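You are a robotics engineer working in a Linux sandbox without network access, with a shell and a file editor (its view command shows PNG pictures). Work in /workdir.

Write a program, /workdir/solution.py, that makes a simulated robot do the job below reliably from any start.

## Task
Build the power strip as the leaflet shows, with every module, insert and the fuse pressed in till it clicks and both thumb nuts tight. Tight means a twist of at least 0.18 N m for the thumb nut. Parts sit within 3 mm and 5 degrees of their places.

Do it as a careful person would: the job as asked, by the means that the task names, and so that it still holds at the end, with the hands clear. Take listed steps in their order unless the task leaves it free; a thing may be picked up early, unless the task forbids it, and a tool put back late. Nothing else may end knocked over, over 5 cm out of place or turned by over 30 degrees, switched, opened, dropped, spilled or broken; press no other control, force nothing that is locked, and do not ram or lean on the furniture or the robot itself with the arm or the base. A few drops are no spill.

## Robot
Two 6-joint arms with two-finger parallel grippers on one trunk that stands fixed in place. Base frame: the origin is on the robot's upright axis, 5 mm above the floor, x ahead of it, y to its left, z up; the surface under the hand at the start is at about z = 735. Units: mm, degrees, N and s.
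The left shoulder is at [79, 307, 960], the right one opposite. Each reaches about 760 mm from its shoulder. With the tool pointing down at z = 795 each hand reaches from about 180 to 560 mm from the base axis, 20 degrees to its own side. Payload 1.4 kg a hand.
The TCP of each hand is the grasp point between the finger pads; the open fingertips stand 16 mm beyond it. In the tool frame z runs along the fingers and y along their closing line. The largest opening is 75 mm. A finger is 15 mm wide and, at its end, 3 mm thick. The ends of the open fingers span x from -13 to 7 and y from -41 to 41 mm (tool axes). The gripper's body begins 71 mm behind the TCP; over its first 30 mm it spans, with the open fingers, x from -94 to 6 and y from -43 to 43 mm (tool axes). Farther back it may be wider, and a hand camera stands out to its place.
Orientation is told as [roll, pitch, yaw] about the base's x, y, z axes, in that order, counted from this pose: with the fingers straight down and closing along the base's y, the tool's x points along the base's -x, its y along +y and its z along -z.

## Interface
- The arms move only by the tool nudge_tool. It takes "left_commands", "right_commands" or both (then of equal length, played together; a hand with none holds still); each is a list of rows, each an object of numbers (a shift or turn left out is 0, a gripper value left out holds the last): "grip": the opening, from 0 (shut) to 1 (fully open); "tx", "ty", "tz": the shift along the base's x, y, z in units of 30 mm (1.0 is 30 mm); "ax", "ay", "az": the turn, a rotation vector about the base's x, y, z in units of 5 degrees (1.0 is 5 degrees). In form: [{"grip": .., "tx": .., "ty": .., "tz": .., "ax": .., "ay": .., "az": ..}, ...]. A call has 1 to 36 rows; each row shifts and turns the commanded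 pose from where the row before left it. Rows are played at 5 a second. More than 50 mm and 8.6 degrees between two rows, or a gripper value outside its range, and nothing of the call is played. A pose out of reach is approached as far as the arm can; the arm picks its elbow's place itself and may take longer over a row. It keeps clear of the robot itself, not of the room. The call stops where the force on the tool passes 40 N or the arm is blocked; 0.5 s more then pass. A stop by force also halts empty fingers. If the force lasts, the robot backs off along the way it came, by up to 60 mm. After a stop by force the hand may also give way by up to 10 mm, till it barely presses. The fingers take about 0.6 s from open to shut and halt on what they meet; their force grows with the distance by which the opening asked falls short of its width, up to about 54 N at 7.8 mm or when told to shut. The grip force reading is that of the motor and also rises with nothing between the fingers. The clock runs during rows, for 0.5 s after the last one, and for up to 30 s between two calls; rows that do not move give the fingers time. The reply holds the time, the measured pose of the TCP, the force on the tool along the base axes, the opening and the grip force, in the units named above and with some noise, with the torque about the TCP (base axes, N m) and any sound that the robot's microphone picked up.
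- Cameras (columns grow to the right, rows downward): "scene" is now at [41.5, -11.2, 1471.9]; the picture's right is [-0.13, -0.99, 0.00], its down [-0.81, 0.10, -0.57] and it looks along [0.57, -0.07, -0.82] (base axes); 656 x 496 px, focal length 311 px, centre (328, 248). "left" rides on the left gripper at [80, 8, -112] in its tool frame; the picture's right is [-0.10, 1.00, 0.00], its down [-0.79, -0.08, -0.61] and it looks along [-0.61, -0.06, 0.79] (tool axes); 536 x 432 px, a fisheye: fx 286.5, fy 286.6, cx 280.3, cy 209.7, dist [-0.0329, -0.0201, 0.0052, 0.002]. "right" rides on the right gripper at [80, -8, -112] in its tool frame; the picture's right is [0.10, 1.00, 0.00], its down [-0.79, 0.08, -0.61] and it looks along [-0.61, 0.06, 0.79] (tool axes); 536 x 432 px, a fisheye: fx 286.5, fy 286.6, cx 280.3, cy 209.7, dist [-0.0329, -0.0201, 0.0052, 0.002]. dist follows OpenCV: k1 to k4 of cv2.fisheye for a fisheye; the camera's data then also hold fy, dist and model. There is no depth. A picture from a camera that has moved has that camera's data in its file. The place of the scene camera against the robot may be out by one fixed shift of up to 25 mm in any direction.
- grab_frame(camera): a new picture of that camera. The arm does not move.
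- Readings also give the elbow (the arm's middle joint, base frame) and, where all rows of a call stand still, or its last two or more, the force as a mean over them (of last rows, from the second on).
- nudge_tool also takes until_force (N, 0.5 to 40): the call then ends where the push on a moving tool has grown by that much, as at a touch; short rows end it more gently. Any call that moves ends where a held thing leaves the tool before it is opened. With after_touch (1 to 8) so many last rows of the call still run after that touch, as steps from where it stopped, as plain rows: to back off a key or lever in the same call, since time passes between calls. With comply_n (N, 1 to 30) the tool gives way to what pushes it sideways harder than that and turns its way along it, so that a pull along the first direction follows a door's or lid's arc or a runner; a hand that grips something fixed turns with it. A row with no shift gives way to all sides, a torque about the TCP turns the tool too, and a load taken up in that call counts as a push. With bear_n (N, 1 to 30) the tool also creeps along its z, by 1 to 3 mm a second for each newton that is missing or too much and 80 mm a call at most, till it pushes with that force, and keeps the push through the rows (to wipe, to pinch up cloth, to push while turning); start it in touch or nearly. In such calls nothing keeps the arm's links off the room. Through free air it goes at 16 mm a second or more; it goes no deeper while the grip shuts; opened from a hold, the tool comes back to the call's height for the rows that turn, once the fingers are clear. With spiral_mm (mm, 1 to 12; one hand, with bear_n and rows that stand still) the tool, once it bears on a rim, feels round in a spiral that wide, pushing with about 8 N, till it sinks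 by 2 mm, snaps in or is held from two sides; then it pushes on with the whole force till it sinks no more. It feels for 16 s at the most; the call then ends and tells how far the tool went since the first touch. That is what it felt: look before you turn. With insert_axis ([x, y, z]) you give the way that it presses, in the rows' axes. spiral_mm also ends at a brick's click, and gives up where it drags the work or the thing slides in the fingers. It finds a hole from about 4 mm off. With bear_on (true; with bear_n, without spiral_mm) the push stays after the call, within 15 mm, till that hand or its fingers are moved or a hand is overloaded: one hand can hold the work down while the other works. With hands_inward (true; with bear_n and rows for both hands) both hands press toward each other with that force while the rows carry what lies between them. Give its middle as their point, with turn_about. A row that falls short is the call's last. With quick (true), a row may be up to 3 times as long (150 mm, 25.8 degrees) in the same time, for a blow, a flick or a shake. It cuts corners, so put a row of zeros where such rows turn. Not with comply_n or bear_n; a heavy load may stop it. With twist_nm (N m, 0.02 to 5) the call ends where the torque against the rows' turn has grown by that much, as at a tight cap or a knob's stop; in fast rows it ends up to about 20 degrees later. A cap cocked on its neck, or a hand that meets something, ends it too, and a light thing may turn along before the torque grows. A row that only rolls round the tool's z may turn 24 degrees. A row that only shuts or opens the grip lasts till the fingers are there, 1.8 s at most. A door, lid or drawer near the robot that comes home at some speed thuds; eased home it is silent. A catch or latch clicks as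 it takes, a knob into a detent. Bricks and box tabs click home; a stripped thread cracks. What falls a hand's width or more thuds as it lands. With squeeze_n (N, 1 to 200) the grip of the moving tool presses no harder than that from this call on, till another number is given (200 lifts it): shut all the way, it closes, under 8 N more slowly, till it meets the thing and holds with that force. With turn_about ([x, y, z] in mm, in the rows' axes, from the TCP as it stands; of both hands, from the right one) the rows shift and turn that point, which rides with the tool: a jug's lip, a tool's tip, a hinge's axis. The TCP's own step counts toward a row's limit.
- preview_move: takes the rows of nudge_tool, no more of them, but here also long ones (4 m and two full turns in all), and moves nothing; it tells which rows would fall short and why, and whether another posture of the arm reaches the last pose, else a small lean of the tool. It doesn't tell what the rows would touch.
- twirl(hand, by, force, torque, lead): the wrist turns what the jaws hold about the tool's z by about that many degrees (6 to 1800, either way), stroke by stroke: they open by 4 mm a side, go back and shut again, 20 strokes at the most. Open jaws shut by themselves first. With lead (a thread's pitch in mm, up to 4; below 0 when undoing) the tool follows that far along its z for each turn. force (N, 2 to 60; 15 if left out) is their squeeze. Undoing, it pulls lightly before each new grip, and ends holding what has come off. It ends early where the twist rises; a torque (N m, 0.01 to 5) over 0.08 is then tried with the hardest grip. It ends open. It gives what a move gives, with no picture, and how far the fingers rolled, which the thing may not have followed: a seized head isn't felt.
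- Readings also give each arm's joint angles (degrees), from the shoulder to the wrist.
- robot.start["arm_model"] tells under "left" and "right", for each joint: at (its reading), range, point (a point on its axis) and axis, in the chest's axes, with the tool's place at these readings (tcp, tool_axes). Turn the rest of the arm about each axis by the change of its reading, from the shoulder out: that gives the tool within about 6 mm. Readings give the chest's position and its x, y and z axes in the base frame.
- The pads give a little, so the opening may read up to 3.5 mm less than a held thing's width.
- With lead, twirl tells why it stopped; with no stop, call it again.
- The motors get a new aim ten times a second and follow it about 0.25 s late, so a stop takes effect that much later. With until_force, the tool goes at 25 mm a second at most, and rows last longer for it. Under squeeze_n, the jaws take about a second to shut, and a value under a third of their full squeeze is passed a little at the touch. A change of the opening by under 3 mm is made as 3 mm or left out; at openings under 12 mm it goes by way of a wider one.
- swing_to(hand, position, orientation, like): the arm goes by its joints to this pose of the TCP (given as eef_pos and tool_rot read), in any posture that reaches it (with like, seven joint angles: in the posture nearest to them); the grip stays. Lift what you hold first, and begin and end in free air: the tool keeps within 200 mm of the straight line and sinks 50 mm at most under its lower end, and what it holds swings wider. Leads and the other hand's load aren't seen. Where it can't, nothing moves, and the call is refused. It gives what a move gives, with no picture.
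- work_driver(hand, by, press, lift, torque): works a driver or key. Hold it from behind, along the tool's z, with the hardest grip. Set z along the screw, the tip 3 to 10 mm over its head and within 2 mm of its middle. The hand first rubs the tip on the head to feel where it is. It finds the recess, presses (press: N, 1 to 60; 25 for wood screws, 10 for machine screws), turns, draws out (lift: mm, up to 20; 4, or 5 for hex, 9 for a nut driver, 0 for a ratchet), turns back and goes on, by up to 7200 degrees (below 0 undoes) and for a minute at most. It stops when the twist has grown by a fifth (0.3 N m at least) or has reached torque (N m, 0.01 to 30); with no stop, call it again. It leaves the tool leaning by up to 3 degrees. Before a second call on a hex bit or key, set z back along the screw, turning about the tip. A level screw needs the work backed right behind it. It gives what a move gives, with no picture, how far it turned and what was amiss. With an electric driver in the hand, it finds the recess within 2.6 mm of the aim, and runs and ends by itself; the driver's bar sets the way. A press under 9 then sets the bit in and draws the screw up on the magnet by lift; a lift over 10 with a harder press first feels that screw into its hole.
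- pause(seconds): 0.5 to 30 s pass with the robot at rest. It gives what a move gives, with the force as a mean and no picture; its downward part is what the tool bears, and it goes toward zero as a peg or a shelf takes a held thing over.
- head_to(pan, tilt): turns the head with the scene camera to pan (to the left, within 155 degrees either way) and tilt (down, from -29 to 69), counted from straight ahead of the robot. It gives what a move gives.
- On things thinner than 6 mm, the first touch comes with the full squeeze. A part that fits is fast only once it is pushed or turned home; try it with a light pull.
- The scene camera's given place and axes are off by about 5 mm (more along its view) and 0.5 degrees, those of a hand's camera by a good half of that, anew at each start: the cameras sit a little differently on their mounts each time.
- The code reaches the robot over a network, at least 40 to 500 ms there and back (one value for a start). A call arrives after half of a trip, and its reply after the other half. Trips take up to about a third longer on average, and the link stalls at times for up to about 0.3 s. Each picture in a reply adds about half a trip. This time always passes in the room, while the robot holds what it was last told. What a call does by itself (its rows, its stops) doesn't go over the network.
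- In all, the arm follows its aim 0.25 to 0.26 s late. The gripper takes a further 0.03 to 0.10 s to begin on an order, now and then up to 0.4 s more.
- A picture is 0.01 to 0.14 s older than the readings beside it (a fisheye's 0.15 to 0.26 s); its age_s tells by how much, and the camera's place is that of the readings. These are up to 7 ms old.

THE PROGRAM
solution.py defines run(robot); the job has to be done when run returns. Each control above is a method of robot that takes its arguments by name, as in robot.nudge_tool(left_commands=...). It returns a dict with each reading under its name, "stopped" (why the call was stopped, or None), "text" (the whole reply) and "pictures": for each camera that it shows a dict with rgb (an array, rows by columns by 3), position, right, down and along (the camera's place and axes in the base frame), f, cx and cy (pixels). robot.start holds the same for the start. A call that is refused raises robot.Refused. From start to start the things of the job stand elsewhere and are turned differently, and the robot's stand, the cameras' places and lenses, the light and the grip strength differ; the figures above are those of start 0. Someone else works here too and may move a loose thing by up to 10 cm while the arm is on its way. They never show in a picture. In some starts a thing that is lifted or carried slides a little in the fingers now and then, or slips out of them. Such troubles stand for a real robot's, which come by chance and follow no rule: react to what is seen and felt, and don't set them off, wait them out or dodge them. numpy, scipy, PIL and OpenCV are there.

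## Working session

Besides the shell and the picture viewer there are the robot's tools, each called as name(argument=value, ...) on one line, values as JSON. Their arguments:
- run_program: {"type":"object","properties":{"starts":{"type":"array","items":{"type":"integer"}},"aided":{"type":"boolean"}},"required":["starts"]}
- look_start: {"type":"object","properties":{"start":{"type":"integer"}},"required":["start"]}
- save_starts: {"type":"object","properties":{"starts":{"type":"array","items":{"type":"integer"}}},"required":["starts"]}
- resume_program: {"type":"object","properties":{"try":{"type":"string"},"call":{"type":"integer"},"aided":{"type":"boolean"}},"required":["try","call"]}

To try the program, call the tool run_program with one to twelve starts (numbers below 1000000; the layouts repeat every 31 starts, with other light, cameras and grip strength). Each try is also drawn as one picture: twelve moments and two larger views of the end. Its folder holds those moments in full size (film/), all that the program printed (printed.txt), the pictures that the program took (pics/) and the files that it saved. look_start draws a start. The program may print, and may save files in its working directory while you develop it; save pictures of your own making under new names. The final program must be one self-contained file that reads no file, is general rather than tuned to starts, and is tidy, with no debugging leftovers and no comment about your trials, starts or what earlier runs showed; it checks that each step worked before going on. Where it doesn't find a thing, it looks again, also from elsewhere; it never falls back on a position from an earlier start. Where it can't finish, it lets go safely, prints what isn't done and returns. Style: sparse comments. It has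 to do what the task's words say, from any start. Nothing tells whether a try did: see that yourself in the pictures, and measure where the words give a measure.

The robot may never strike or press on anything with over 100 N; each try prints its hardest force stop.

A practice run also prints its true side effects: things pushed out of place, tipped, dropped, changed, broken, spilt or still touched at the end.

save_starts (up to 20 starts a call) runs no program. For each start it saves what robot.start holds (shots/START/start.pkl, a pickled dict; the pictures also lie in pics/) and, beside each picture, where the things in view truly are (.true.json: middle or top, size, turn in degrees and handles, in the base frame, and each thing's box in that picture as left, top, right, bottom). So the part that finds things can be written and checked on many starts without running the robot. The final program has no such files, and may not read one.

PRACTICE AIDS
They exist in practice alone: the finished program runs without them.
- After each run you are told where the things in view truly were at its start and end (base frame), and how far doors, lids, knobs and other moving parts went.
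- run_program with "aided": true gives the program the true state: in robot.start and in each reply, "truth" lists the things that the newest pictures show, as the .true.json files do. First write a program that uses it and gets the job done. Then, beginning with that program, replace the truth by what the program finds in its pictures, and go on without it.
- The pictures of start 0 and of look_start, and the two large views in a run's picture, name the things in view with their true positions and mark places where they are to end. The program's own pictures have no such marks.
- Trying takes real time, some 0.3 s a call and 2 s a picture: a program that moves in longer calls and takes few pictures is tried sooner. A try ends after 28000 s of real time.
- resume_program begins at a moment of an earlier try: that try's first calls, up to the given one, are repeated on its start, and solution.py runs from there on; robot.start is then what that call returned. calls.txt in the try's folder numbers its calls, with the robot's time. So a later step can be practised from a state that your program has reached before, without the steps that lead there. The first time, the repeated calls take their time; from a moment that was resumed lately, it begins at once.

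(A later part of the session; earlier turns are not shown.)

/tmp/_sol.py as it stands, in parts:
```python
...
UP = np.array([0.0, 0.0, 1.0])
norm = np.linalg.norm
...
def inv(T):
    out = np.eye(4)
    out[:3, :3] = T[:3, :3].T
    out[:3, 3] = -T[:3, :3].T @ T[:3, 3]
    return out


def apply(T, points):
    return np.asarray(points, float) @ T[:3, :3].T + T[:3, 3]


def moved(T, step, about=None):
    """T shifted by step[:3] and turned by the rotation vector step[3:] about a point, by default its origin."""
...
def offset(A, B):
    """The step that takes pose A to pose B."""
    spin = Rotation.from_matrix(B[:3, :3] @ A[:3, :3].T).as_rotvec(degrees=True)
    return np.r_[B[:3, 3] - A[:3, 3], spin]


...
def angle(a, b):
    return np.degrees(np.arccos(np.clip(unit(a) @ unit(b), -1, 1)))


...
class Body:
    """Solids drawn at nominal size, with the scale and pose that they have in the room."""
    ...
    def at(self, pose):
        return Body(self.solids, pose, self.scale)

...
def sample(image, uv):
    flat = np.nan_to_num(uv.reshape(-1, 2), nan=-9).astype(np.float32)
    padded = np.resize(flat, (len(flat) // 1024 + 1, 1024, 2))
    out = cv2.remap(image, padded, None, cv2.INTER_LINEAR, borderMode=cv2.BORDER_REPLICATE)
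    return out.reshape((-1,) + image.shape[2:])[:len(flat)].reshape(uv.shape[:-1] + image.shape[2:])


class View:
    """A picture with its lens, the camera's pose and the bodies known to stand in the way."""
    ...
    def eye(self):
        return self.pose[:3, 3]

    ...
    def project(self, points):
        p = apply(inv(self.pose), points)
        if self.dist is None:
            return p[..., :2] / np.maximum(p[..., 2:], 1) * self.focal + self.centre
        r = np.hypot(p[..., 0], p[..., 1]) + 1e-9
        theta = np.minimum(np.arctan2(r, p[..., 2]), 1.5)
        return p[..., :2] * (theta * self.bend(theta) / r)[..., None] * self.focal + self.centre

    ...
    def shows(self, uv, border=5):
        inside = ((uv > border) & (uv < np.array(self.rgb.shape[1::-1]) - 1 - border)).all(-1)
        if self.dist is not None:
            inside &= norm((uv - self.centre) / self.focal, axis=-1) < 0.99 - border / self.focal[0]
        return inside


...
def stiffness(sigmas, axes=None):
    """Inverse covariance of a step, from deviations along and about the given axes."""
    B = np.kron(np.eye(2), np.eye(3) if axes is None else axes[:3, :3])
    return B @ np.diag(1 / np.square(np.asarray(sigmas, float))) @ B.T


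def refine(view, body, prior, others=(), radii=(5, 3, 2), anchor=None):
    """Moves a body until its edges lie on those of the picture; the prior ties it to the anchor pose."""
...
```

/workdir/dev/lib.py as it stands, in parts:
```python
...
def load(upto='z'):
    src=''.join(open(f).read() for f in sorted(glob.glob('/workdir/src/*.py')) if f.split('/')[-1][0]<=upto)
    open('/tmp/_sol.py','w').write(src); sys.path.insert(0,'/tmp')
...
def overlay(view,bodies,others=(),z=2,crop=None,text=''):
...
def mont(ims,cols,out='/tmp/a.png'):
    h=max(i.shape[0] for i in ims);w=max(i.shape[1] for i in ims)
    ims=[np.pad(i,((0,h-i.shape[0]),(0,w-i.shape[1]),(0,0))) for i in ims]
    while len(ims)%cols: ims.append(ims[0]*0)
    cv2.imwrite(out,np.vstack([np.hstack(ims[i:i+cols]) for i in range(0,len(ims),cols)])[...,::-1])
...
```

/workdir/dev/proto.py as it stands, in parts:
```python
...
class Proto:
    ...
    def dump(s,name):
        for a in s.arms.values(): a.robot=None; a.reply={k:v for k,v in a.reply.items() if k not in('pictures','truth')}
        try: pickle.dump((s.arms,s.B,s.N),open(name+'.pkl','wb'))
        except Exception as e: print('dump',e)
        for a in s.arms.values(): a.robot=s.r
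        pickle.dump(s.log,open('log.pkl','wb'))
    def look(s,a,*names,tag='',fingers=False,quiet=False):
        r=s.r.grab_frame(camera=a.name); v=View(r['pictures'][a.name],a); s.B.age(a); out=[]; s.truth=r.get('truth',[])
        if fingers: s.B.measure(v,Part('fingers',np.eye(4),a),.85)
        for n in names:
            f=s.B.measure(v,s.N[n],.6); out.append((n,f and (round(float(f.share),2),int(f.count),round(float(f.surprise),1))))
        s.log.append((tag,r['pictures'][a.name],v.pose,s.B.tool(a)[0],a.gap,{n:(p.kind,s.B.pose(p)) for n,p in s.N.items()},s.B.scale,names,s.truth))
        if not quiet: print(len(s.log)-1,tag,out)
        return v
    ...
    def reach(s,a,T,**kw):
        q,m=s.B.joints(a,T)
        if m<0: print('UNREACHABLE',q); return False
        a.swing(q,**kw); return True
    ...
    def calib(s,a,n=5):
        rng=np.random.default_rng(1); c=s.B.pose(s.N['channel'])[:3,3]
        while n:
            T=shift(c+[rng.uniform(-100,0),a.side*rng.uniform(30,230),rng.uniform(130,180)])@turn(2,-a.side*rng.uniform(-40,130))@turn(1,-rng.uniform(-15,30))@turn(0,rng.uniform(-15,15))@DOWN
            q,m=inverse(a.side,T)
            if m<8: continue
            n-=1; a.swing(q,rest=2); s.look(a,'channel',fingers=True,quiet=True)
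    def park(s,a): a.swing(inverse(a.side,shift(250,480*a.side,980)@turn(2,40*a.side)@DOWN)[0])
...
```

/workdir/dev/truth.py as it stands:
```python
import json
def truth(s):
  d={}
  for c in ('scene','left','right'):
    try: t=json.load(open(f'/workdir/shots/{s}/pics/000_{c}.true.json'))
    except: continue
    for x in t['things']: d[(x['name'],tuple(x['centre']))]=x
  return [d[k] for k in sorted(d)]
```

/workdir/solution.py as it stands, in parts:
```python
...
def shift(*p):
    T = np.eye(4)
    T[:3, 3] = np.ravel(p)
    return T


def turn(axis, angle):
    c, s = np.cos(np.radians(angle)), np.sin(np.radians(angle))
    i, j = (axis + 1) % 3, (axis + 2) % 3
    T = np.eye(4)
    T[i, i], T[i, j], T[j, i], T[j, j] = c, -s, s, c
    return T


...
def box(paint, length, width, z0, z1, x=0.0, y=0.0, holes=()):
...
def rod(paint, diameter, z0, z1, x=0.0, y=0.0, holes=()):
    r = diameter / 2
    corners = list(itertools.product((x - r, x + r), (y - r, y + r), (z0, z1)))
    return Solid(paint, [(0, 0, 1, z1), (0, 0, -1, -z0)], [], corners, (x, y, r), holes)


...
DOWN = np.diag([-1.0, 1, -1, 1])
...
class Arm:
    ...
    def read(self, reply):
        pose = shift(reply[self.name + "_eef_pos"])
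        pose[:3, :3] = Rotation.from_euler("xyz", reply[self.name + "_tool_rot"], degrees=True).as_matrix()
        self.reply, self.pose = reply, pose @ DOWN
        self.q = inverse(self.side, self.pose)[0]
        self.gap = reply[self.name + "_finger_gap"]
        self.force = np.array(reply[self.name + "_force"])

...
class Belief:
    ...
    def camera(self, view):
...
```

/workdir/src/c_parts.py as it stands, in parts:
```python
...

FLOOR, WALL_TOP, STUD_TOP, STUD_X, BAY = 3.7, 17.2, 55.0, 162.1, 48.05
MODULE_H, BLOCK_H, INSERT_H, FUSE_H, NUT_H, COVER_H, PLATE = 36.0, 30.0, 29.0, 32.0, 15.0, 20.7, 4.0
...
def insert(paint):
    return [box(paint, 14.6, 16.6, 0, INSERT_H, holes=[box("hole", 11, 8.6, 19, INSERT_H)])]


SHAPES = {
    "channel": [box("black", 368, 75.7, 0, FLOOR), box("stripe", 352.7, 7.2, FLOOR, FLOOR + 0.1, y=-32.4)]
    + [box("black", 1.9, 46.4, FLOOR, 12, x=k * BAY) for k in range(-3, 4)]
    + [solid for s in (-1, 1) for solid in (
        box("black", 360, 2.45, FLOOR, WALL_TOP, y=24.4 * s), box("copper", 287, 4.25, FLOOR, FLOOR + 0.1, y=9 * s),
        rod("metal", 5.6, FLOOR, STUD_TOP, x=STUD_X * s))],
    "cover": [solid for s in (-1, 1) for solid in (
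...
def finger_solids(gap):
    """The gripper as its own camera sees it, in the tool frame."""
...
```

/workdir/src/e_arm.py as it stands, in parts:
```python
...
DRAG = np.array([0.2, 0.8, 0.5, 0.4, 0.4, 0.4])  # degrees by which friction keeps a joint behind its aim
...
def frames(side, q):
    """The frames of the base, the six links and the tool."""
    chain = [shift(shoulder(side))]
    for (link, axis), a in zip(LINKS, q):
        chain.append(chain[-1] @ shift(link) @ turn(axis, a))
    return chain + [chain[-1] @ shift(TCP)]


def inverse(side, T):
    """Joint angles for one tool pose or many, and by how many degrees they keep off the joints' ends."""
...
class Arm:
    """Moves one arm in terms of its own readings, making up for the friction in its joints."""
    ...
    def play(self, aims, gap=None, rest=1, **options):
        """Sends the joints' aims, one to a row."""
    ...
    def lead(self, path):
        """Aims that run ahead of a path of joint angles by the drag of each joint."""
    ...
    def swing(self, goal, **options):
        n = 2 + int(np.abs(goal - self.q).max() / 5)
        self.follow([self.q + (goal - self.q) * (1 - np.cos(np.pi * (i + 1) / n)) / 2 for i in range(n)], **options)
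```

run_program(starts=[2], aided=true)

```text
start 2: the program ran to its end; ended at 135 s after 80 calls; force stops 0; side effects: strip channel is still touched; picture: runs/011_start2/film.png
truly, at the start (base frame, mm): module channel middle [435.0, -65.0, 763.0], turned -92.0 degrees; end block middle [237.0, -70.0, 750.0], turned -121.0 degrees; end block middle [520.0, -215.0, 750.0], turned 8.0 degrees; strip cover middle [334.0, -71.0, 745.0], turned -92.0 degrees; fuse module middle [379.0, -460.0, 753.0], turned 89.0 degrees; mains module middle [416.0, 206.0, 753.0], turned 113.0 degrees; mains module middle [381.0, -365.0, 753.0], turned -127.0 degrees; mains module middle [574.0, -387.0, 753.0], turned -44.0 degrees; charger module middle [498.0, 366.0, 753.0], turned 141.0 degrees; data module middle [389.0, 335.0, 753.0], turned -58.0 degrees; data insert middle [520.0, 107.0, 741.0], turned -79.0 degrees; data insert middle [601.0, 238.0, 741.0], turned 22.0 degrees; fuse carrier middle [239.0, -279.0, 742.0], turned 123.0 degrees; thumb nut middle [513.0, -74.0, 741.0], turned 145.0 degrees; thumb nut middle [250.0, -221.0, 741.0], turned -104.0 degrees; fuse block middle [287.0, -398.0, 744.0], turned -93.0 degrees
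truly, at the end (base frame, mm): module channel middle [413.0, -79.0, 807.0], turned -92.0 degrees; end block middle [237.0, -70.0, 750.0], turned -121.0 degrees; end block middle [520.0, -215.0, 750.0], turned 8.0 degrees; strip cover middle [334.0, -71.0, 745.0], turned -92.0 degrees; fuse module middle [379.0, -460.0, 753.0], turned 89.0 degrees; mains module middle [416.0, 206.0, 753.0], turned 113.0 degrees; mains module middle [413.0, -53.0, 802.0], turned -92.0 degrees; mains module middle [605.0, -402.0, 753.0], turned -45.0 degrees; charger module middle [498.0, 366.0, 753.0], turned 141.0 degrees; data module middle [389.0, 335.0, 753.0], turned -58.0 degrees; data insert middle [520.0, 107.0, 741.0], turned -79.0 degrees; data insert middle [601.0, 238.0, 741.0], turned 22.0 degrees; fuse carrier middle [239.0, -279.0, 742.0], turned 123.0 degrees; thumb nut middle [513.0, -74.0, 741.0], turned 145.0 degrees; thumb nut middle [250.0, -221.0, 741.0], turned -104.0 degrees; power strip leaflet middle [659.0, -77.0, 866.0], turned -93.0 degrees
h3 [ 1.09 -0.62  7.47 -0.1   0.   -0.03] [-1.6 -1.6  2.4] 
   h0 [ 0.96 -0.94  6.86 -0.02 -0.07  0.03] [-2.8  0.2  3.3] 
   2 [ 0.43 -0.93  6.94 -0.04  0.04  0.02] [-1.2  1.   4.8] 
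   4 [-0.33 -1.68  6.53 -0.14  0.15  0.06] [1.3 1.2 6.4] 
   7 [-0.65 -2.26  5.65 -0.23  0.15  0.09] [1.9 2.5 8.1] 
   10 [-1.   -2.98  3.58 -0.43  0.15  0.11] [1.3 0.6 9.4] 
   14 [-1.88 -3.6  -1.48 -0.42  0.34  0.12] [ 2.3  0.8 13.3] 
   18 [-1.99 -4.29 -7.15 -0.62  0.35  0.13] [ 4.1  3.5 19.3] {'heard': 'snap'}
   22 [-0.58 -5.49 -9.39 -0.91  0.16  0.03] [ 3.2  2.8 22.6] 
   26 [ -1.08  -6.64 -11.02  -1.11   0.06   0.08] [ 1.9  2.9 26.1] 
8 released [('channel', (0.95, 1340, 0.2)), ('red module', (0.94, 200, 0.7))]
  local [-24.96  -0.21   2.42  -0.24   0.35   0.04]
  truth {'centre': [436.0, -39.0, 760.0], 'yaw': -92.0, 'tilt': 0, 'foot_top_z': [740.0, 779.0]}
UNREACHABLE [-13.5   71.32  13.76  88.56  -1.37  32.51]
9 hover [('channel', None), ('white module2', (0.29, 36, 13.8))]
  settle 3 [ 0.34 -0.77 -5.77  0.16  1.19  0.03]
  grip 0.0 38.5 [0.4 0.1 0.8] 
10 lifted [('white module2', (0.06, 6, 0.0))]
  in hand [-1.43  0.   -0.63  0.    0.59 -0.  ] 0.0
11 over [('channel', (0.98, 711, 1.5)), ('white module2', (0.11, 18, 0.1))]
  settle 3 [-2.08 -1.2  -0.01 -0.37  0.44  0.01]
   above [-1.51  2.3  19.02  0.42  0.38 -0.01] [ 0.7  1.1 -1.1] 
   h15 [ 2.07 -1.02 12.82  0.04 -0.27 -0.4 ] [-0.2 -0.2  0.5] 
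   h11 [-0.91  1.19 10.36  0.34  0.08 -0.21] [-0.9 -1.9 -0.5] 
   h7 [ 0.86 -0.48  6.09  0.02 -0.09 -0.01] [ 0.8 -0.2  0. ] 
   h3 [-0.17  0.33  3.11  0.09  0.09  0.07] [-1.4 -1.6  0.6] 
   h0 [ 1.15 -0.47 -0.14  0.1  -0.17 -0.09] [ 0.8 -0.7  1.6] 
   2 [ 2.79 -5.34 -6.42 -1.01 -0.33 -0.17] [ 0.8 -0.5  0.2] 
   4 [  5.53 -10.3  -12.31  -1.94  -0.93  -0.16] [-1.2 -0.9  4.4] 
   7 [  5.96 -11.94 -15.3   -2.02  -1.14  -0.28] [ 1.1 -1.3  7.5] 
   10 [ 10.75 -12.73 -19.17  -2.52  -1.6   -0.76] [ 2.4 -2.  11.8] 
   14 [ 12.88 -14.17 -22.78  -3.02  -1.67  -0.98] [ 0.1 -1.8 14.9] 
   18 [ 12.22 -14.74 -23.95  -3.1   -1.67  -1.07] [ 0.5 -2.2 19.7] 
   22 [ 12.45 -15.64 -25.09  -3.31  -1.66  -0.97] [-0.3 -1.2 23.9] 
   26 [ 13.56 -17.96 -27.24  -3.81  -1.93  -0.94] [-0.1 -2.8 27.2] 
12 released [('channel', (0.07, 69, 0.0)), ('white module2', (0.11, 15, 0.1))]
  local [ 36.74 -12.23 -14.15  -2.92  -1.97  -1.14]
  truth {'centre': [421.0, -48.0, 773.0], 'yaw': -92.0, 'tilt': 4, 'foot_top_z': [751.0, 794.0]}
dump Can't pickle <class '<run_path>.Arm'>: import of module '<run_path>' failed
```

```bash
cd /workdir && head -16 runs/011_start2/printed.txt | cut -c1-200; cat > dev/shp.py <<'EOF'
import sys; sys.path.insert(0,'/workdir/dev')
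from lib import *
L=pickle.load(open(glob.glob(f'/workdir/runs/{int(sys.argv[1]):03d}_*/log.pkl')[0],'rb')); ims=[]
for i in sys.argv[2:]:
    raw=i.endswith('r'); tag,pic,pose,tool,gap,N,S,names,tr=L[int(i.rstrip('r'))]
    v=View(pic); v.pose=pose; v.screens=[Body(finger_solids(gap),tool)]
    ims.append(overlay(v,[] if raw else [Body(SHAPES[N[n][0]],N[n][1],S) for n in names],z=2,crop=(130,70,430,330),text=f'{i} {tag}'))
mont(ims,min(3,len(ims)))
EOF
python3 dev/shp.py 11 5 7 8
```

```text
{'channel': array([434.19, -66.15]), 'end block': array([237., -70.]), 'end block2': array([ 520., -215.]), 'cover': array([334., -71.]), 'fuse module': array([ 379., -460.]), 'white module': array([4
5 hover [('channel', (0.87, 262, 0.5)), ('red module', (0.86, 213, 2.2))]
  settle 1 [ 0.95  0.08  0.89  0.02 -0.08 -0.23]
  grip 47.9 54.4 [ 0.5 -1.2  0. ] 
6 lifted [('red module', (0.94, 230, 0.9))]
  in hand [-1.21  0.03 -0.57  0.05  0.06  0.13] 47.9
7 over [('channel', (0.92, 1050, 0.8)), ('red module', (0.91, 220, 0.0))]
  settle 3 [-0.52  0.02  0.96 -0.15  0.05 -0.04]
   above [-0.09  0.55 18.04  0.04  0.15  0.04] [-0.7 -1.   0.4] 
   h15 [ 1.47 -1.04 13.54 -0.22 -0.16  0.01] [ 0.3  0.2 -0.2] 
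   h11 [ 1.13 -0.74 12.29 -0.12 -0.18 -0.08] [-0.3 -1.2  0.8] 
   h7 [ 0.43 -0.7   9.34  0.01 -0.    0.01] [-0.9 -0.1  1.4] 
   h3 [ 1.09 -0.62  7.47 -0.1   0.   -0.03] [-1.6 -1.6  2.4] 
   h0 [ 0.96 -0.94  6.86 -0.02 -0.07  0.03] [-2.8  0.2  3.3] 
   2 [ 0.43 -0.93  6.94 -0.04  0.04  0.02] [-1.2  1.   4.8] 
   4 [-0.33 -1.68  6.53 -0.14  0.15  0.06] [1.3 1.2 6.4] 
```

View /tmp/a.png

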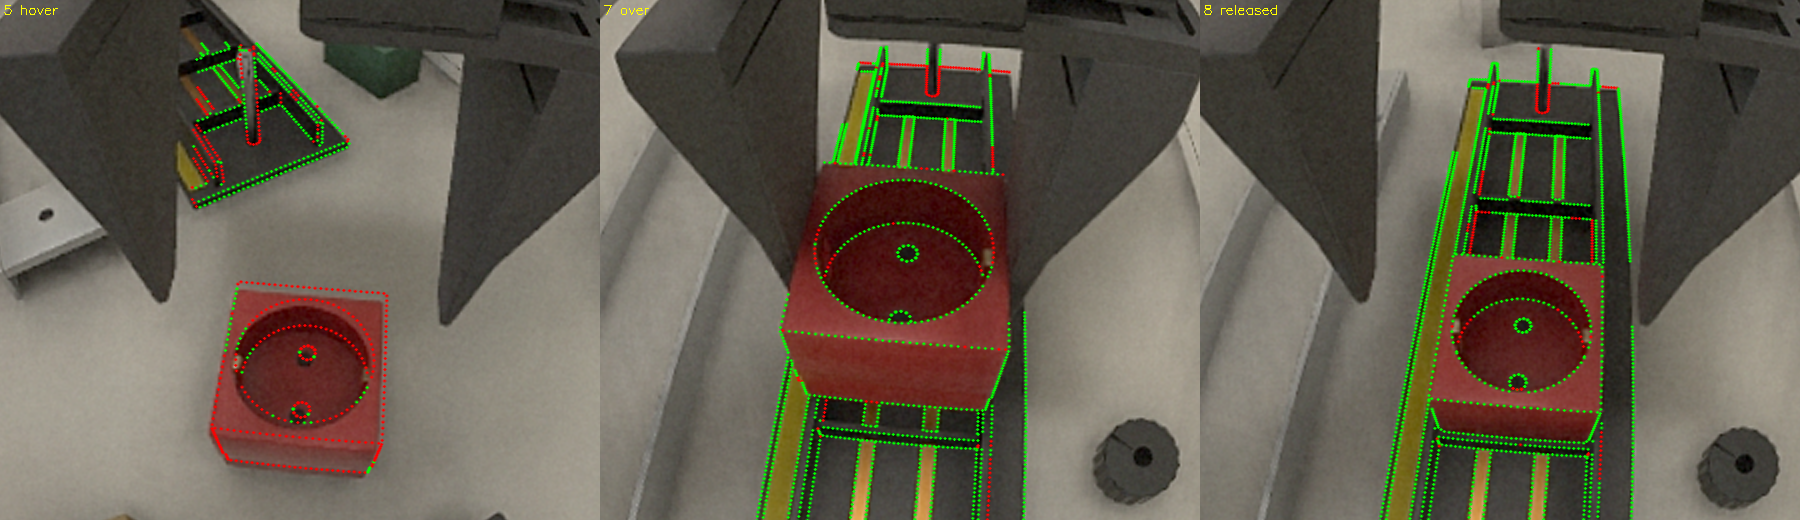

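```bash
cd /workdir && cat > /tmp/t.py <<'EOF'
import sys; sys.path.insert(0,'/workdir/dev')
from lib import *
L=pickle.load(open('/workdir/runs/011_start2/log.pkl','rb')); ims=[]
for i in (5,6,7,8,11,12):
    tag,pic,pose,tool,gap,N,S,names,tr=L[i]
    print(i,tag,S,tool[:3,3],N['channel'][1][:3,3],N['red module'][1][:3,3],[(t['name'],t['centre'],t['foot_top_z'],t['tilt']) for t in tr if t['name'] in('module channel','mains module')])
    if i in(5,8,11):
        v=View(pic); v.pose=pose; v.screens=[Body(finger_solids(gap),tool)]
        c=Body(SHAPES['channel'],N['channel'][1],S); m=Body(SHAPES['red module'],N['red module'][1],S)
        fc=refine(v,c,stiffness([10]*6),[m]); fm=refine(v,m,stiffness([10]*6),[c]); print(offset(np.eye(4),inv(fc.pose)@fm.pose)/S,fm.share)
        ims.append(overlay(v,[m.at(fm.pose),c.at(fc.pose)],z=3,crop=200))
mont(ims,3)
EOF
python3 /tmp/t.py
```

```text
5 hover 1.0812004204871402 [ 383.45 -362.29  820.72] [435.35 -64.68 735.17] [ 379.58 -366.99  735.17] [('module channel', [435.0, -65.0, 763.0], [733.0, 793.0], 0), ('mains module', [416.0, 206.0, 753.0], [733.0, 772.0], 0), ('mains module', [381.0, -365.0, 753.0], [733.0, 772.0], 0), ('mains module', [574.0, -387.0, 753.0], [733.0, 772.0], 0)]
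[280.16 -40.99  -2.99  -0.02  -0.43 -32.78] 0.9746482913498511
6 lifted 1.0770574093717304 [ 378.23 -366.28  869.27] [435.25 -65.18 735.55] [ 378.62 -365.06  833.76] [('module channel', [435.0, -65.0, 763.0], [733.0, 793.0], 0), ('mains module', [416.0, 206.0, 753.0], [733.0, 772.0], 0), ('mains module', [379.0, -364.0, 852.0], [832.0, 872.0], 0), ('mains module', [574.0, -387.0, 753.0], [733.0, 772.0], 0)]
7 over 1.0769548985671493 [435.38 -42.03 807.59] [435.06 -65.32 736.53] [435.26 -40.85 772.05] [('module channel', [435.0, -65.0, 763.0], [733.0, 793.0], 0), ('mains module', [416.0, 206.0, 753.0], [733.0, 772.0], 0), ('mains module', [436.0, -42.0, 792.0], [773.0, 812.0], 0), ('mains module', [574.0, -387.0, 753.0], [733.0, 772.0], 0)]
8 released 1.0770537450951696 [431.25 -42.74 819.27] [435.06 -65.32 736.66] [435.75 -38.45 739.27] [('module channel', [435.0, -65.0, 763.0], [733.0, 793.0], 0), ('mains module', [416.0, 206.0, 753.0], [733.0, 772.0], 0), ('mains module', [436.0, -39.0, 760.0], [740.0, 779.0], 0), ('mains module', [574.0, -387.0, 753.0], [733.0, 772.0], 0)]
[-24.45   0.02   2.54  -0.03   0.19  -0.19] 0.9465269705894057
11 over 1.0765293591593446 [434.18 -93.81 809.99] [434.96 -65.42 737.38] [435.67 -38.59 739.99] [('module channel', [435.0, -65.0, 763.0], [733.0, 793.0], 0), ('mains module', [416.0, 206.0, 753.0], [733.0, 772.0], 0), ('mains module', [436.0, -39.0, 760.0], [740.0, 779.0], 0), ('mains module', [605.0, -402.0, 753.0], [733.0, 772.0], 0)]
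[-24.88   0.16   3.04  -0.56   0.92   0.05] 0.9829855278085894
12 released 1.0765293591593446 [ 418.44 -114.03  778.2 ] [434.96 -65.42 737.38] [435.67 -38.59 739.99] [('module channel', [421.0, -73.0, 777.0], [738.0, 816.0], 4), ('mains module', [416.0, 206.0, 753.0], [733.0, 772.0], 0), ('mains module', [421.0, -48.0, 773.0], [751.0, 794.0], 4), ('mains module', [605.0, -402.0, 753.0], [733.0, 772.0], 0)]
```

View /tmp/a.png

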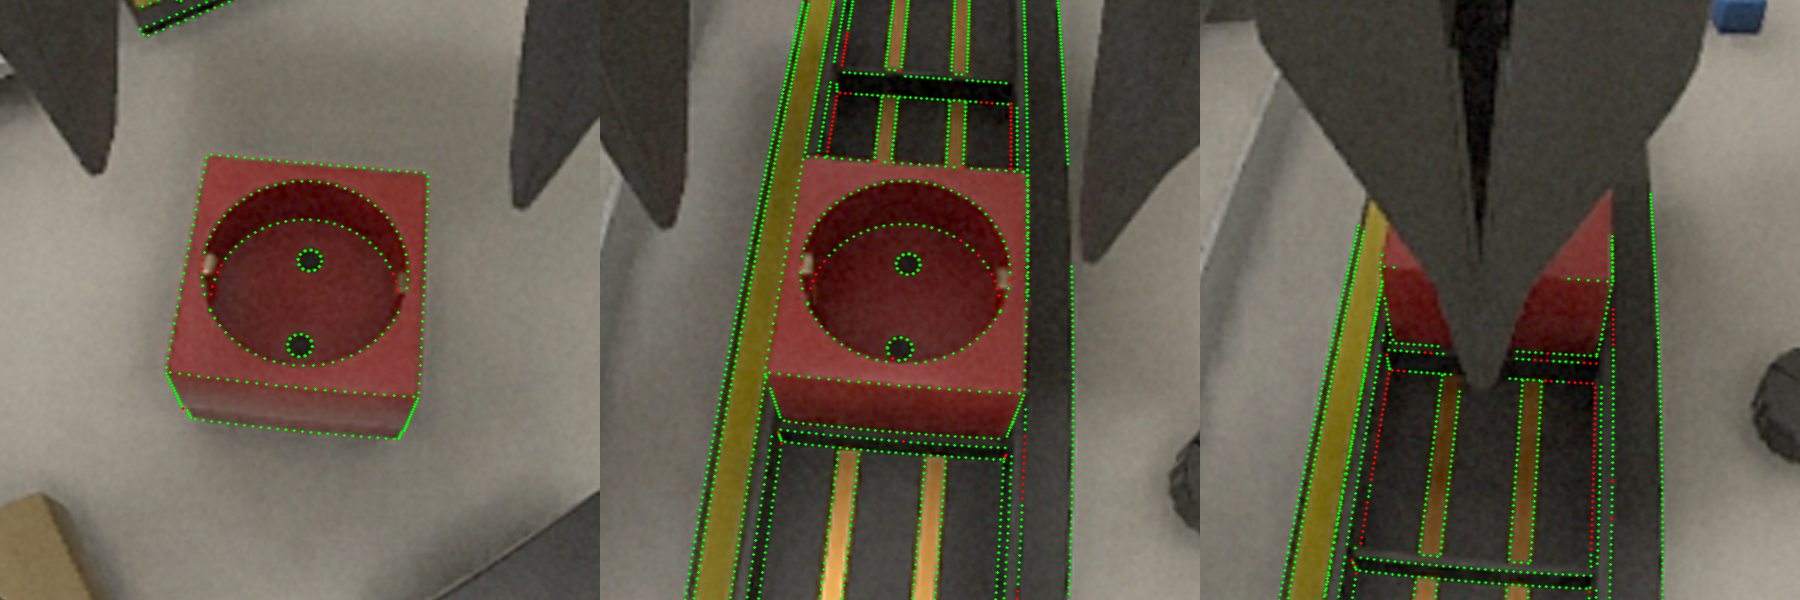

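```bash
cd /workdir && cat dev/pfit.py && cat > /tmp/t.py <<'EOF'
import sys; sys.path.insert(0,'/workdir/dev')
from lib import *
from truth import truth
D=pickle.load(open('/workdir/dev/cal2.pkl','rb')); C=[]
for o in D:
    v=View(o['pic']); v.pose=o['Tt']@o['m']
    for s in(-1,1):
        p=apply(o['TC'],np.array([s*STUD_X,0,32])*o['S']); uv=v.project(p); d=norm(p-v.eye)
        if v.shows(uv,60) and uv[1]<230: C.append((d/np.sin(np.radians(angle(p-v.eye,UP))),v,uv,o,s))
C.sort(key=lambda c:c[0]); ims=[]
for d,v,uv,o,s in C[:12:2]:
    im=cv2.resize((255*(v.rgb/255.)**0.7).astype('uint8'),None,fx=4,fy=4,interpolation=cv2.INTER_CUBIC)
    for z in(35,40,45,50,55): cv2.circle(im,tuple(np.round((v.project(apply(o['TC'],np.array([s*STUD_X,0,z])*o['S']))+.5)*4).astype(int)),2,(255,0,0),-1)
    x,y=(uv*4).astype(int); ims.append(im[y-200:y+200,x-130:x+130][::-1,::-1])
mont(ims,6)
for s in range(21):
    print(s,[(t['name'][:6],t['tilt']) for t in truth(s) if t['tilt']!=0 or t['name'] in('fuse carrier','data insert')])
EOF
python3 /tmp/t.py
```

```text
from lib import *
import _sol
def pfit(build,P,obs,free,sig=2.0,iters=5,radii=(2.5,2)):
    """obs: list of dict(view,pose,scale,prior,anchor,[args]); fits shape parameters P (dict)."""
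    P=dict(P); P0=dict(P)
    for it in range(iters):
        H=np.eye(len(free))/sig**2; g=np.array([(P0[k]-P[k])/sig**2 for k in free]); sh=[]
        for o in obs:
            v=o['view']; mk=lambda Q,T:Body(build(Q,*o.get('args',())),T,o['scale'])
            f=refine(v,mk(P,o['pose']),o['prior'],radii=radii,anchor=o['anchor']); o['pose']=T=f.pose; o['fit']=f; sh.append(f.share)
            b=mk(P,T); ol=Outline(v,b)
            if len(ol.points)<10 or f.share<o.get('min',0.3): continue
            uv,ac,gap,cl=ol.match(v,T,radii[0])
            lo,hi=b.bounds(); sp=3*(norm(apply(T,np.clip(apply(inv(T),v.eye),lo,hi))-v.eye)+15)/v.focal[0]
            allp,_=b.edges(v.eye,sp)
            from scipy.spatial import cKDTree
            idx=cKDTree(allp).query(ol.points)[1]
            W=apply(T,ol.points); pull=np.stack([((v.project(W+.1*e)-uv)*ac).sum(1)*10 for e in np.eye(3)],1)
            J=np.c_[pull,np.radians(np.cross(W-T[:3,3],pull))]
            K=np.zeros((len(W),len(free)))
            for j,k in enumerate(free):
                q,_=mk({**P,k:P[k]+1e-5},T).edges(v.eye,sp)
                if len(q)==len(allp): K[:,j]=(((q[idx]-allp[idx])@T[:3,:3].T)*pull).sum(1)/1e-5
            w=ol.weight*cl/(1+(gap/(1.5 if it<iters-2 else .7))**2)**2
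            A=J.T@(J*w[:,None])+o['prior'];B=J.T@(K*w[:,None]); Ai=np.linalg.inv(A)
            H+=K.T@(K*w[:,None])-B.T@Ai@B; g+=K.T@(w*gap)-B.T@Ai@(J.T@(w*gap)+o['prior']@offset(T,o['anchor']))
        d=np.linalg.solve(H,g)
        for k,x in zip(free,d): P[k]+=x
    print('share',np.round(sh,2))
    print(' '.join(f'{k}={P[k]:.2f}({s:.2f})' for k,s in zip(free,np.sqrt(np.diag(np.linalg.inv(H))))))
    return P
def fingers(P,gap):
    S=[]
    for s in(-1,1):
        f=lambda pts:[(x,s*(gap/2+y),z) for x,y,z in pts]
        S.append(wedge('finger',f([(7,P['i0'],P['zt']),(7,P['o0'],P['zt']),(P['xb'],P['ib'],P['zt']),(P['xb'],P['o0'],P['zt']),(7,P['i1'],-10),(7,P['o1'],-10),(-26,P['i1'],-10),(-26,P['o1'],-10)]),[(0,1),(0,2),(1,5),(2,6)]))
        S.append(wedge('finger',f([(7,1,-10),(7,7,-10),(-26,1,-10),(-26,8,-10),(7,27,-52),(7,27,-71),(7,3,-71),(-60,1,-50),(-94,1,-63),(-94,27,-63),(-94,1,-71),(-94,27,-71)])))
    S.append(box('finger',102,90,-200,-64,x=-43))
    return S
FP=dict(i0=0,o0=2.5,i1=.5,o1=7.,zt=15,xb=-7,ib=0)
def views(ns=(4,5,6)):
    out=[]
    for n in ns:
        for i,(tag,c,r,l) in enumerate(oldlog(n)):
            if c!='scene' and tag not in('press','pull') and not(tag=='gap' and i%6):
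                v=View(r['pictures'][c],screens=[Body(fingers(FP,l[c+'_finger_gap']),toolpose(l,c))]); v.name=f'{n}.{i}';v.hand=c;v.l=l; out.append(v)
    return out
def collect(build,P,poses,VS,dmax=260,S=1.079,span=30):
    obs=[]
    for T in poses:
        for v in VS:
            b=Body(build(P),T,S)
            if norm(T[:3,3]-v.eye)>dmax or len(Outline(v,b).points)<35: continue
            T1,sc=sweep(v,b,span,heights=(-12,-6,0,6,12,18),turns=(-3,0,3),grain=4)
            pr=stiffness([10,10,8,3,3,3]); f=refine(v,b.at(T1),pr,radii=(6,4,3,2))
            obs.append(dict(view=v,pose=f.pose,scale=S,prior=pr,anchor=T1,T=T,fit=f))
    return obs
0 [('data i', 90), ('data i', 90), ('fuse c', 81)]
1 [('data i', 90), ('data i', 90), ('fuse c', 81)]
2 [('data i', 90), ('data i', 90), ('fuse c', 81)]
3 []
4 [('data i', 90), ('data i', 90), ('fuse c', 81)]
5 [('data i', 90), ('data i', 90), ('fuse c', 81)]
6 [('data i', 90), ('data i', 90), ('fuse c', 81)]
7 [('data i', 90), ('data i', 90), ('fuse c', 81)]
8 [('data i', 90), ('data i', 90), ('fuse c', 81)]
9 [('data i', 90), ('data i', 90), ('fuse b', 90), ('fuse c', 81)]
10 [('data i', 90), ('data i', 90), ('fuse c', 81)]
11 [('data i', 90), ('data i', 90), ('fuse c', 81)]
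12 [('data i', 90), ('data i', 90), ('fuse c', 81)]
13 [('data i', 90), ('data i', 90), ('fuse b', 90), ('fuse c', 81)]
14 [('data i', 90), ('data i', 90), ('fuse c', 81)]
15 [('data i', 90), ('data i', 90), ('fuse c', 81)]
16 [('data i', 90), ('data i', 90), ('fuse b', 180), ('fuse c', 81)]
17 [('data i', 90), ('data i', 90), ('fuse c', 81)]
18 [('data i', 90), ('data i', 90), ('fuse c', 81)]
19 [('data i', 90), ('data i', 90), ('fuse c', 81)]
20 [('data i', 90), ('data i', 90), ('fuse b', 90), ('fuse c', 81)]
```

View /tmp/a.png

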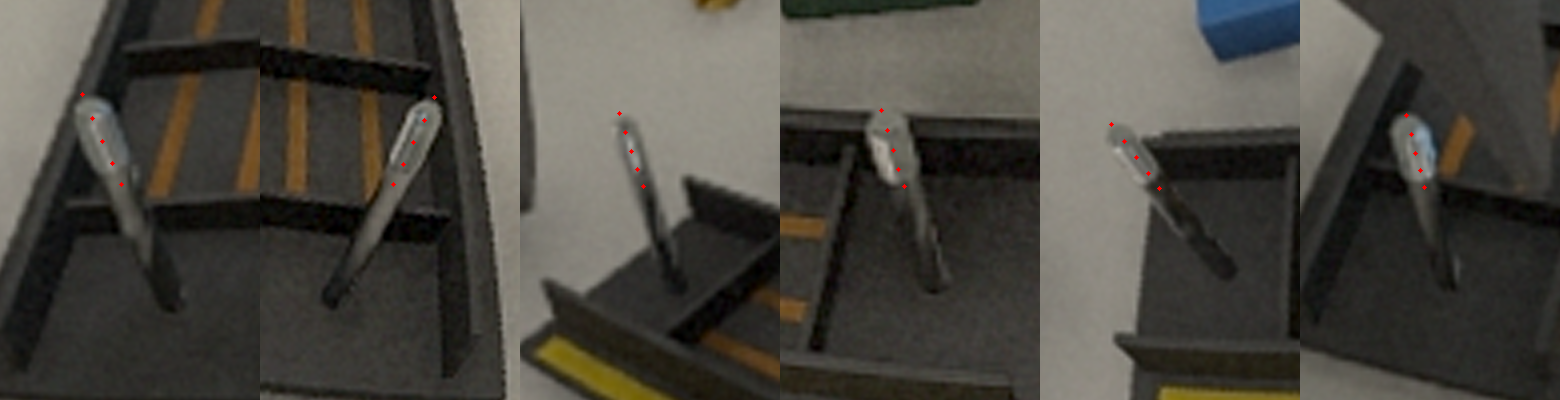

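```bash
cd /workdir && python3 - <<'EOF'
p='/workdir/src/c_parts.py'; s=open(p).read()
s=s.replace("3.7, 17.2, 55.0, 162.1, 48.05","6.8, 20.2, 55.0, 162.1, 48.05")
s=s.replace('box("black", 368, 75.7, 0, FLOOR)','box("black", 368, 75.7, 3, FLOOR)').replace("FLOOR, 12, x=k","FLOOR, 15, x=k")
s=s.replace('rod("metal", 5.6, FLOOR, STUD_TOP, x=STUD_X * s))','rod("metal", 5, FLOOR, 41, x=STUD_X * s), rod("metal", 6, 41, STUD_TOP, x=STUD_X * s))')
open(p,'w').write(s)
EOF
cat > dev/build.sh <<'EOF'
#!/bin/bash
# build.sh            : src/*.py -> solution.py
# build.sh dev files  : src/*.py + files -> dev/built.py, solution.py imports it (so that states can be pickled)
cd /workdir
if [ $# -eq 0 ]; then cat src/*.py > solution.py; python3 -c "import solution" && wc -l solution.py; rm -rf __pycache__
else cat src/*.py $@ > dev/built.py; printf 'import sys\nsys.path.insert(0, "/workdir/dev")\nfrom built import run\n' > solution.py; (cd dev; python3 -c "import built"); fi
EOF
cat > dev/e3.py <<'EOF'
def run(robot):
    s=Proto(robot); a,b=s.arms['right'],s.arms['left']; B=s.B; s.calib(a,7); s.park(a); s.calib(b,7); s.park(b)
    s.reach(b,shift(400,130,905)@turn(2,-90)@turn(1,-40)@DOWN,gap=75)
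    out=[]
    for yaw,gap in((0,75),(0,0),(-70,75),(90,75),(90,20),(140,75)):
        s.reach(a,shift(400,-130,860)@turn(2,yaw)@DOWN,gap=gap,rest=4); v=s.look(b); out.append((s.log[-1][1],inv(B.tool(a)[0])@B.camera(v)[0],gap))
    pickle.dump(out,open('g.pkl','wb'))
EOF
dev/build.sh dev/proto.py dev/e3.py
```

```text
(no output)
```

run_program(starts=[2], aided=true)

```text
start 2: the program ran to its end; ended at 109 s after 43 calls; force stops 0; side effects: none; picture: runs/012_start2/film.png
truly, at the start (base frame, mm): module channel middle [435.0, -65.0, 763.0], turned -92.0 degrees; end block middle [237.0, -70.0, 750.0], turned -121.0 degrees; end block middle [520.0, -215.0, 750.0], turned 8.0 degrees; strip cover middle [334.0, -71.0, 745.0], turned -92.0 degrees; fuse module middle [379.0, -460.0, 753.0], turned 89.0 degrees; mains module middle [416.0, 206.0, 753.0], turned 113.0 degrees; mains module middle [381.0, -365.0, 753.0], turned -127.0 degrees; mains module middle [574.0, -387.0, 753.0], turned -44.0 degrees; charger module middle [498.0, 366.0, 753.0], turned 141.0 degrees; data module middle [389.0, 335.0, 753.0], turned -58.0 degrees; data insert middle [520.0, 107.0, 741.0], turned -79.0 degrees; data insert middle [601.0, 238.0, 741.0], turned 22.0 degrees; fuse carrier middle [239.0, -279.0, 742.0], turned 123.0 degrees; thumb nut middle [513.0, -74.0, 741.0], turned 145.0 degrees; thumb nut middle [250.0, -221.0, 741.0], turned -104.0 degrees; fuse block middle [287.0, -398.0, 744.0], turned -93.0 degrees
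truly, at the end (base frame, mm): module channel middle [435.0, -65.0, 763.0], turned -92.0 degrees; end block middle [237.0, -70.0, 750.0], turned -121.0 degrees; end block middle [520.0, -215.0, 750.0], turned 8.0 degrees; strip cover middle [334.0, -71.0, 745.0], turned -92.0 degrees; fuse module middle [379.0, -460.0, 753.0], turned 89.0 degrees; mains module middle [416.0, 206.0, 753.0], turned 113.0 degrees; mains module middle [381.0, -365.0, 753.0], turned -127.0 degrees; mains module middle [574.0, -387.0, 753.0], turned -44.0 degrees; charger module middle [498.0, 366.0, 753.0], turned 141.0 degrees; data module middle [389.0, 335.0, 753.0], turned -58.0 degrees; data insert middle [520.0, 107.0, 741.0], turned -79.0 degrees; data insert middle [601.0, 238.0, 741.0], turned 22.0 degrees; fuse carrier middle [239.0, -279.0, 742.0], turned 123.0 degrees; thumb nut middle [513.0, -74.0, 741.0], turned 145.0 degrees; thumb nut middle [250.0, -221.0, 741.0], turned -104.0 degrees; power strip leaflet middle [659.0, -77.0, 866.0], turned -93.0 degrees
14  []
15  []
16  []
17  []
18  []
19  []
```

```bash
cd /workdir && cat > /tmp/t.py <<'EOF'
import sys; sys.path.insert(0,'/workdir/dev')
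from lib import *
ims=[]
for k,(pic,pose,gap) in enumerate(pickle.load(open('/workdir/runs/012_start2/g.pkl','rb'))):
    if k in(1,4,5): continue
    v=View(pic); v.pose=pose; print(v.eye)
    a,z=np.meshgrid(np.arange(-140,140,.5),np.arange(-260,40,.5))
    P=np.stack([a,0*a,z],-1) if k<2 else np.stack([0*a+(80 if k==2 else -60),a,z],-1)
    im=(255*(sample(v.rgb,v.project(P))/255)**.55).astype('uint8').copy()
    for x in range(-140,140,20):
        for zz in range(-260,40,20): cv2.circle(im,((x+140)*2,(zz+260)*2),2 if x%100==0 and zz%100==0 else 1,(255,0,0) if x%100==0 or zz%100==0 else (255,255,0),-1)
    ims.append(im)
mont(ims,3)
EOF
python3 /tmp/t.py
```

```text
[ -0.16 395.63 -74.42]
[367.08 140.34 -79.3 ]
[-393.63   -1.4   -77.62]
```

View /tmp/a.png

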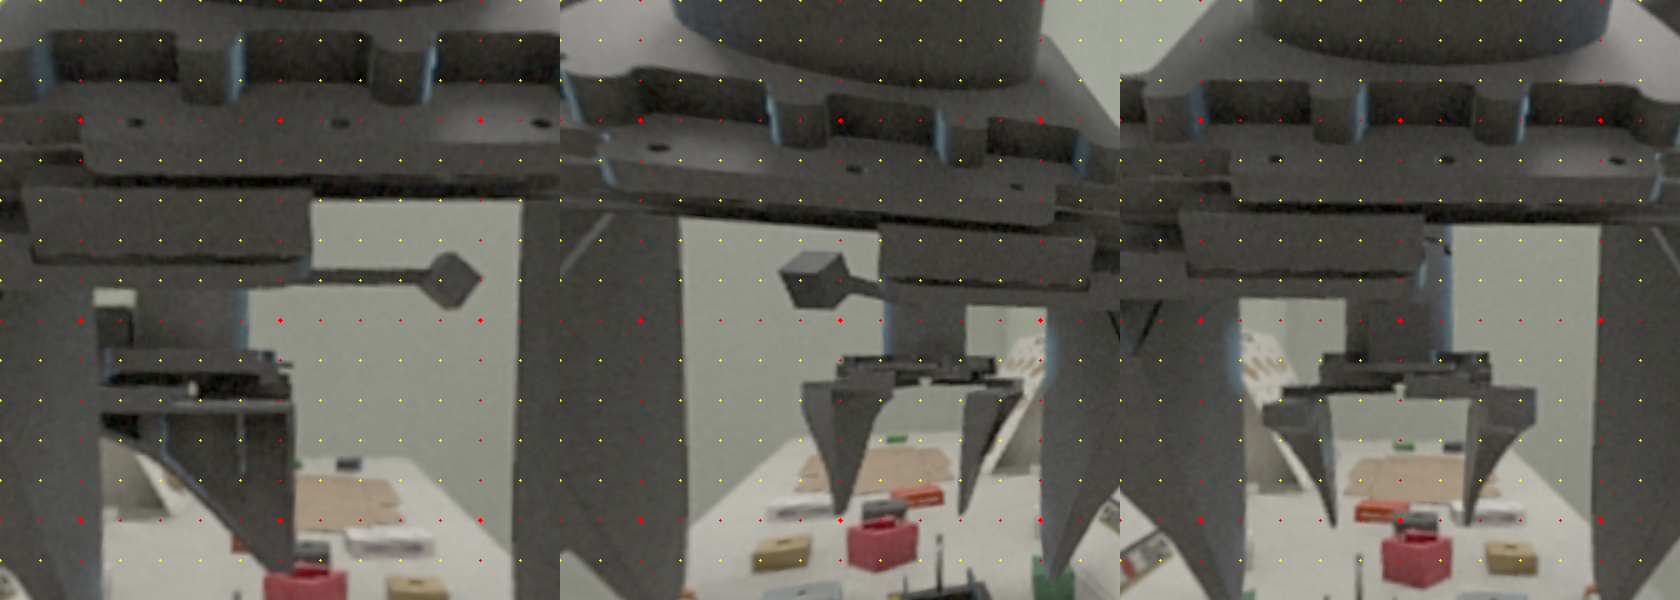

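```bash
cd /workdir
cat > dev/e1.py <<'EOF'
import pickle
def run(robot):
    a=Arm(robot,'right'); rng=np.random.default_rng(0); log=[]
    def rec(tag,g): log.append((tag,g,a.aim.copy(),a.q.copy()))
    def dither(Q,amps,per=1): return [q+A*DRAG*(-1)**(i//per) for i,(q,A) in enumerate(zip(Q,amps))]
    for k in range(9):
        while True:
            T=shift(rng.uniform(330,520),rng.uniform(-400,-100),rng.uniform(850,870))@turn(2,rng.uniform(-60,110))@turn(1,rng.uniform(-25,25))@DOWN
            g,m=inverse(a.side,T)
            if m>6: break
        a.swing(g); T0=T
        for tag,n,a0,a1,per in(('d2-0',12,2,0,1),('d4-0',12,4,0,1),('d3-1',16,3,1,1),('d2-1',20,2,1,1),('s1.6',20,1.6,.6,2),('ramp',8,0,0,0)):
            T=moved(T0,rng.normal(size=6)*[2,2,2,.5,.5,.5]); g=inverse(a.side,T)[0]
            if per: a.play(dither([g]*n,np.linspace(a0,a1,n),per)+[g])
            else: a.play(np.linspace(a.aim,a.lead([g])[0],n+1)[1:])
            rec(tag,g)
    pickle.dump(log,open('log.pkl','wb'))
EOF
dev/build.sh dev/e1.py
cat > /tmp/t.py <<'EOF'
import sys; sys.path.insert(0,'/workdir/dev')
from lib import *
for f in sorted(glob.glob(f'/workdir/runs/{sys.argv[1]}_*/log.pkl')):
  L=pickle.load(open(f,'rb'))
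  for t in dict.fromkeys(l[0] for l in L):
    E=np.array([offset(frames(-1,g)[-1],frames(-1,q)[-1])[:3] for tag,g,aim,q in L if tag==t]); Q=np.array([q-g for tag,g,aim,q in L if tag==t]); print(f'{t:6s}',E.mean(0),E.std(0),Q.mean(0),Q.std(0))
EOF
```

```text
(no output)
```

run_program(starts=[2], aided=true)

```text
start 2: the program ran to its end; ended at 262 s after 63 calls; force stops 0; side effects: none; picture: runs/013_start2/film.png
truly, at the start (base frame, mm): module channel middle [435.0, -65.0, 763.0], turned -92.0 degrees; end block middle [237.0, -70.0, 750.0], turned -121.0 degrees; end block middle [520.0, -215.0, 750.0], turned 8.0 degrees; strip cover middle [334.0, -71.0, 745.0], turned -92.0 degrees; fuse module middle [379.0, -460.0, 753.0], turned 89.0 degrees; mains module middle [416.0, 206.0, 753.0], turned 113.0 degrees; mains module middle [381.0, -365.0, 753.0], turned -127.0 degrees; mains module middle [574.0, -387.0, 753.0], turned -44.0 degrees; charger module middle [498.0, 366.0, 753.0], turned 141.0 degrees; data module middle [389.0, 335.0, 753.0], turned -58.0 degrees; data insert middle [520.0, 107.0, 741.0], turned -79.0 degrees; data insert middle [601.0, 238.0, 741.0], turned 22.0 degrees; fuse carrier middle [239.0, -279.0, 742.0], turned 123.0 degrees; thumb nut middle [513.0, -74.0, 741.0], turned 145.0 degrees; thumb nut middle [250.0, -221.0, 741.0], turned -104.0 degrees; fuse block middle [287.0, -398.0, 744.0], turned -93.0 degrees
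truly, at the end (base frame, mm): module channel middle [435.0, -65.0, 763.0], turned -92.0 degrees; end block middle [237.0, -70.0, 750.0], turned -121.0 degrees; end block middle [520.0, -215.0, 750.0], turned 8.0 degrees; strip cover middle [334.0, -71.0, 745.0], turned -92.0 degrees; fuse module middle [379.0, -460.0, 753.0], turned 89.0 degrees; mains module middle [416.0, 206.0, 753.0], turned 113.0 degrees; mains module middle [381.0, -365.0, 753.0], turned -127.0 degrees; mains module middle [574.0, -387.0, 753.0], turned -44.0 degrees; charger module middle [498.0, 366.0, 753.0], turned 141.0 degrees; data module middle [389.0, 335.0, 753.0], turned -58.0 degrees; data insert middle [520.0, 107.0, 741.0], turned -79.0 degrees; data insert middle [601.0, 238.0, 741.0], turned 22.0 degrees; fuse carrier middle [239.0, -279.0, 742.0], turned 123.0 degrees; thumb nut middle [513.0, -74.0, 741.0], turned 145.0 degrees; thumb nut middle [250.0, -221.0, 741.0], turned -104.0 degrees; fuse block middle [287.0, -398.0, 744.0], turned -93.0 degrees
```

```bash
python3 /tmp/t.py 013
```

```text
d2-0   [-0.73 -0.62 -1.16] [1.06 0.78 0.97] [-0.14  0.03  0.23 -0.1  -0.13 -0.05] [0.14 0.27 0.33 0.29 0.16 0.15]
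d4-0   [-1.46 -0.65 -0.99] [1.16 0.55 0.67] [-0.14  0.04  0.23  0.06 -0.16 -0.07] [0.1  0.21 0.37 0.25 0.16 0.14]
d3-1   [-0.88 -0.76 -0.87] [0.98 0.63 0.64] [-0.18 -0.02  0.25 -0.09 -0.18 -0.03] [0.12 0.24 0.36 0.28 0.2  0.14]
d2-1   [-0.63 -0.76 -0.73] [0.83 0.59 0.69] [-0.19 -0.02  0.22 -0.09 -0.16 -0.08] [0.12 0.22 0.32 0.27 0.19 0.09]
s1.6   [-0.83 -0.54 -1.11] [1.25 0.7  0.97] [-0.16 -0.02  0.27 -0.15 -0.21 -0.05] [0.16 0.2  0.33 0.4  0.19 0.14]
ramp   [-0.59 -0.71 -0.48] [1.14 0.85 0.8 ] [-0.16  0.05  0.07  0.09 -0.12 -0.  ] [0.16 0.24 0.34 0.39 0.23 0.15]
```

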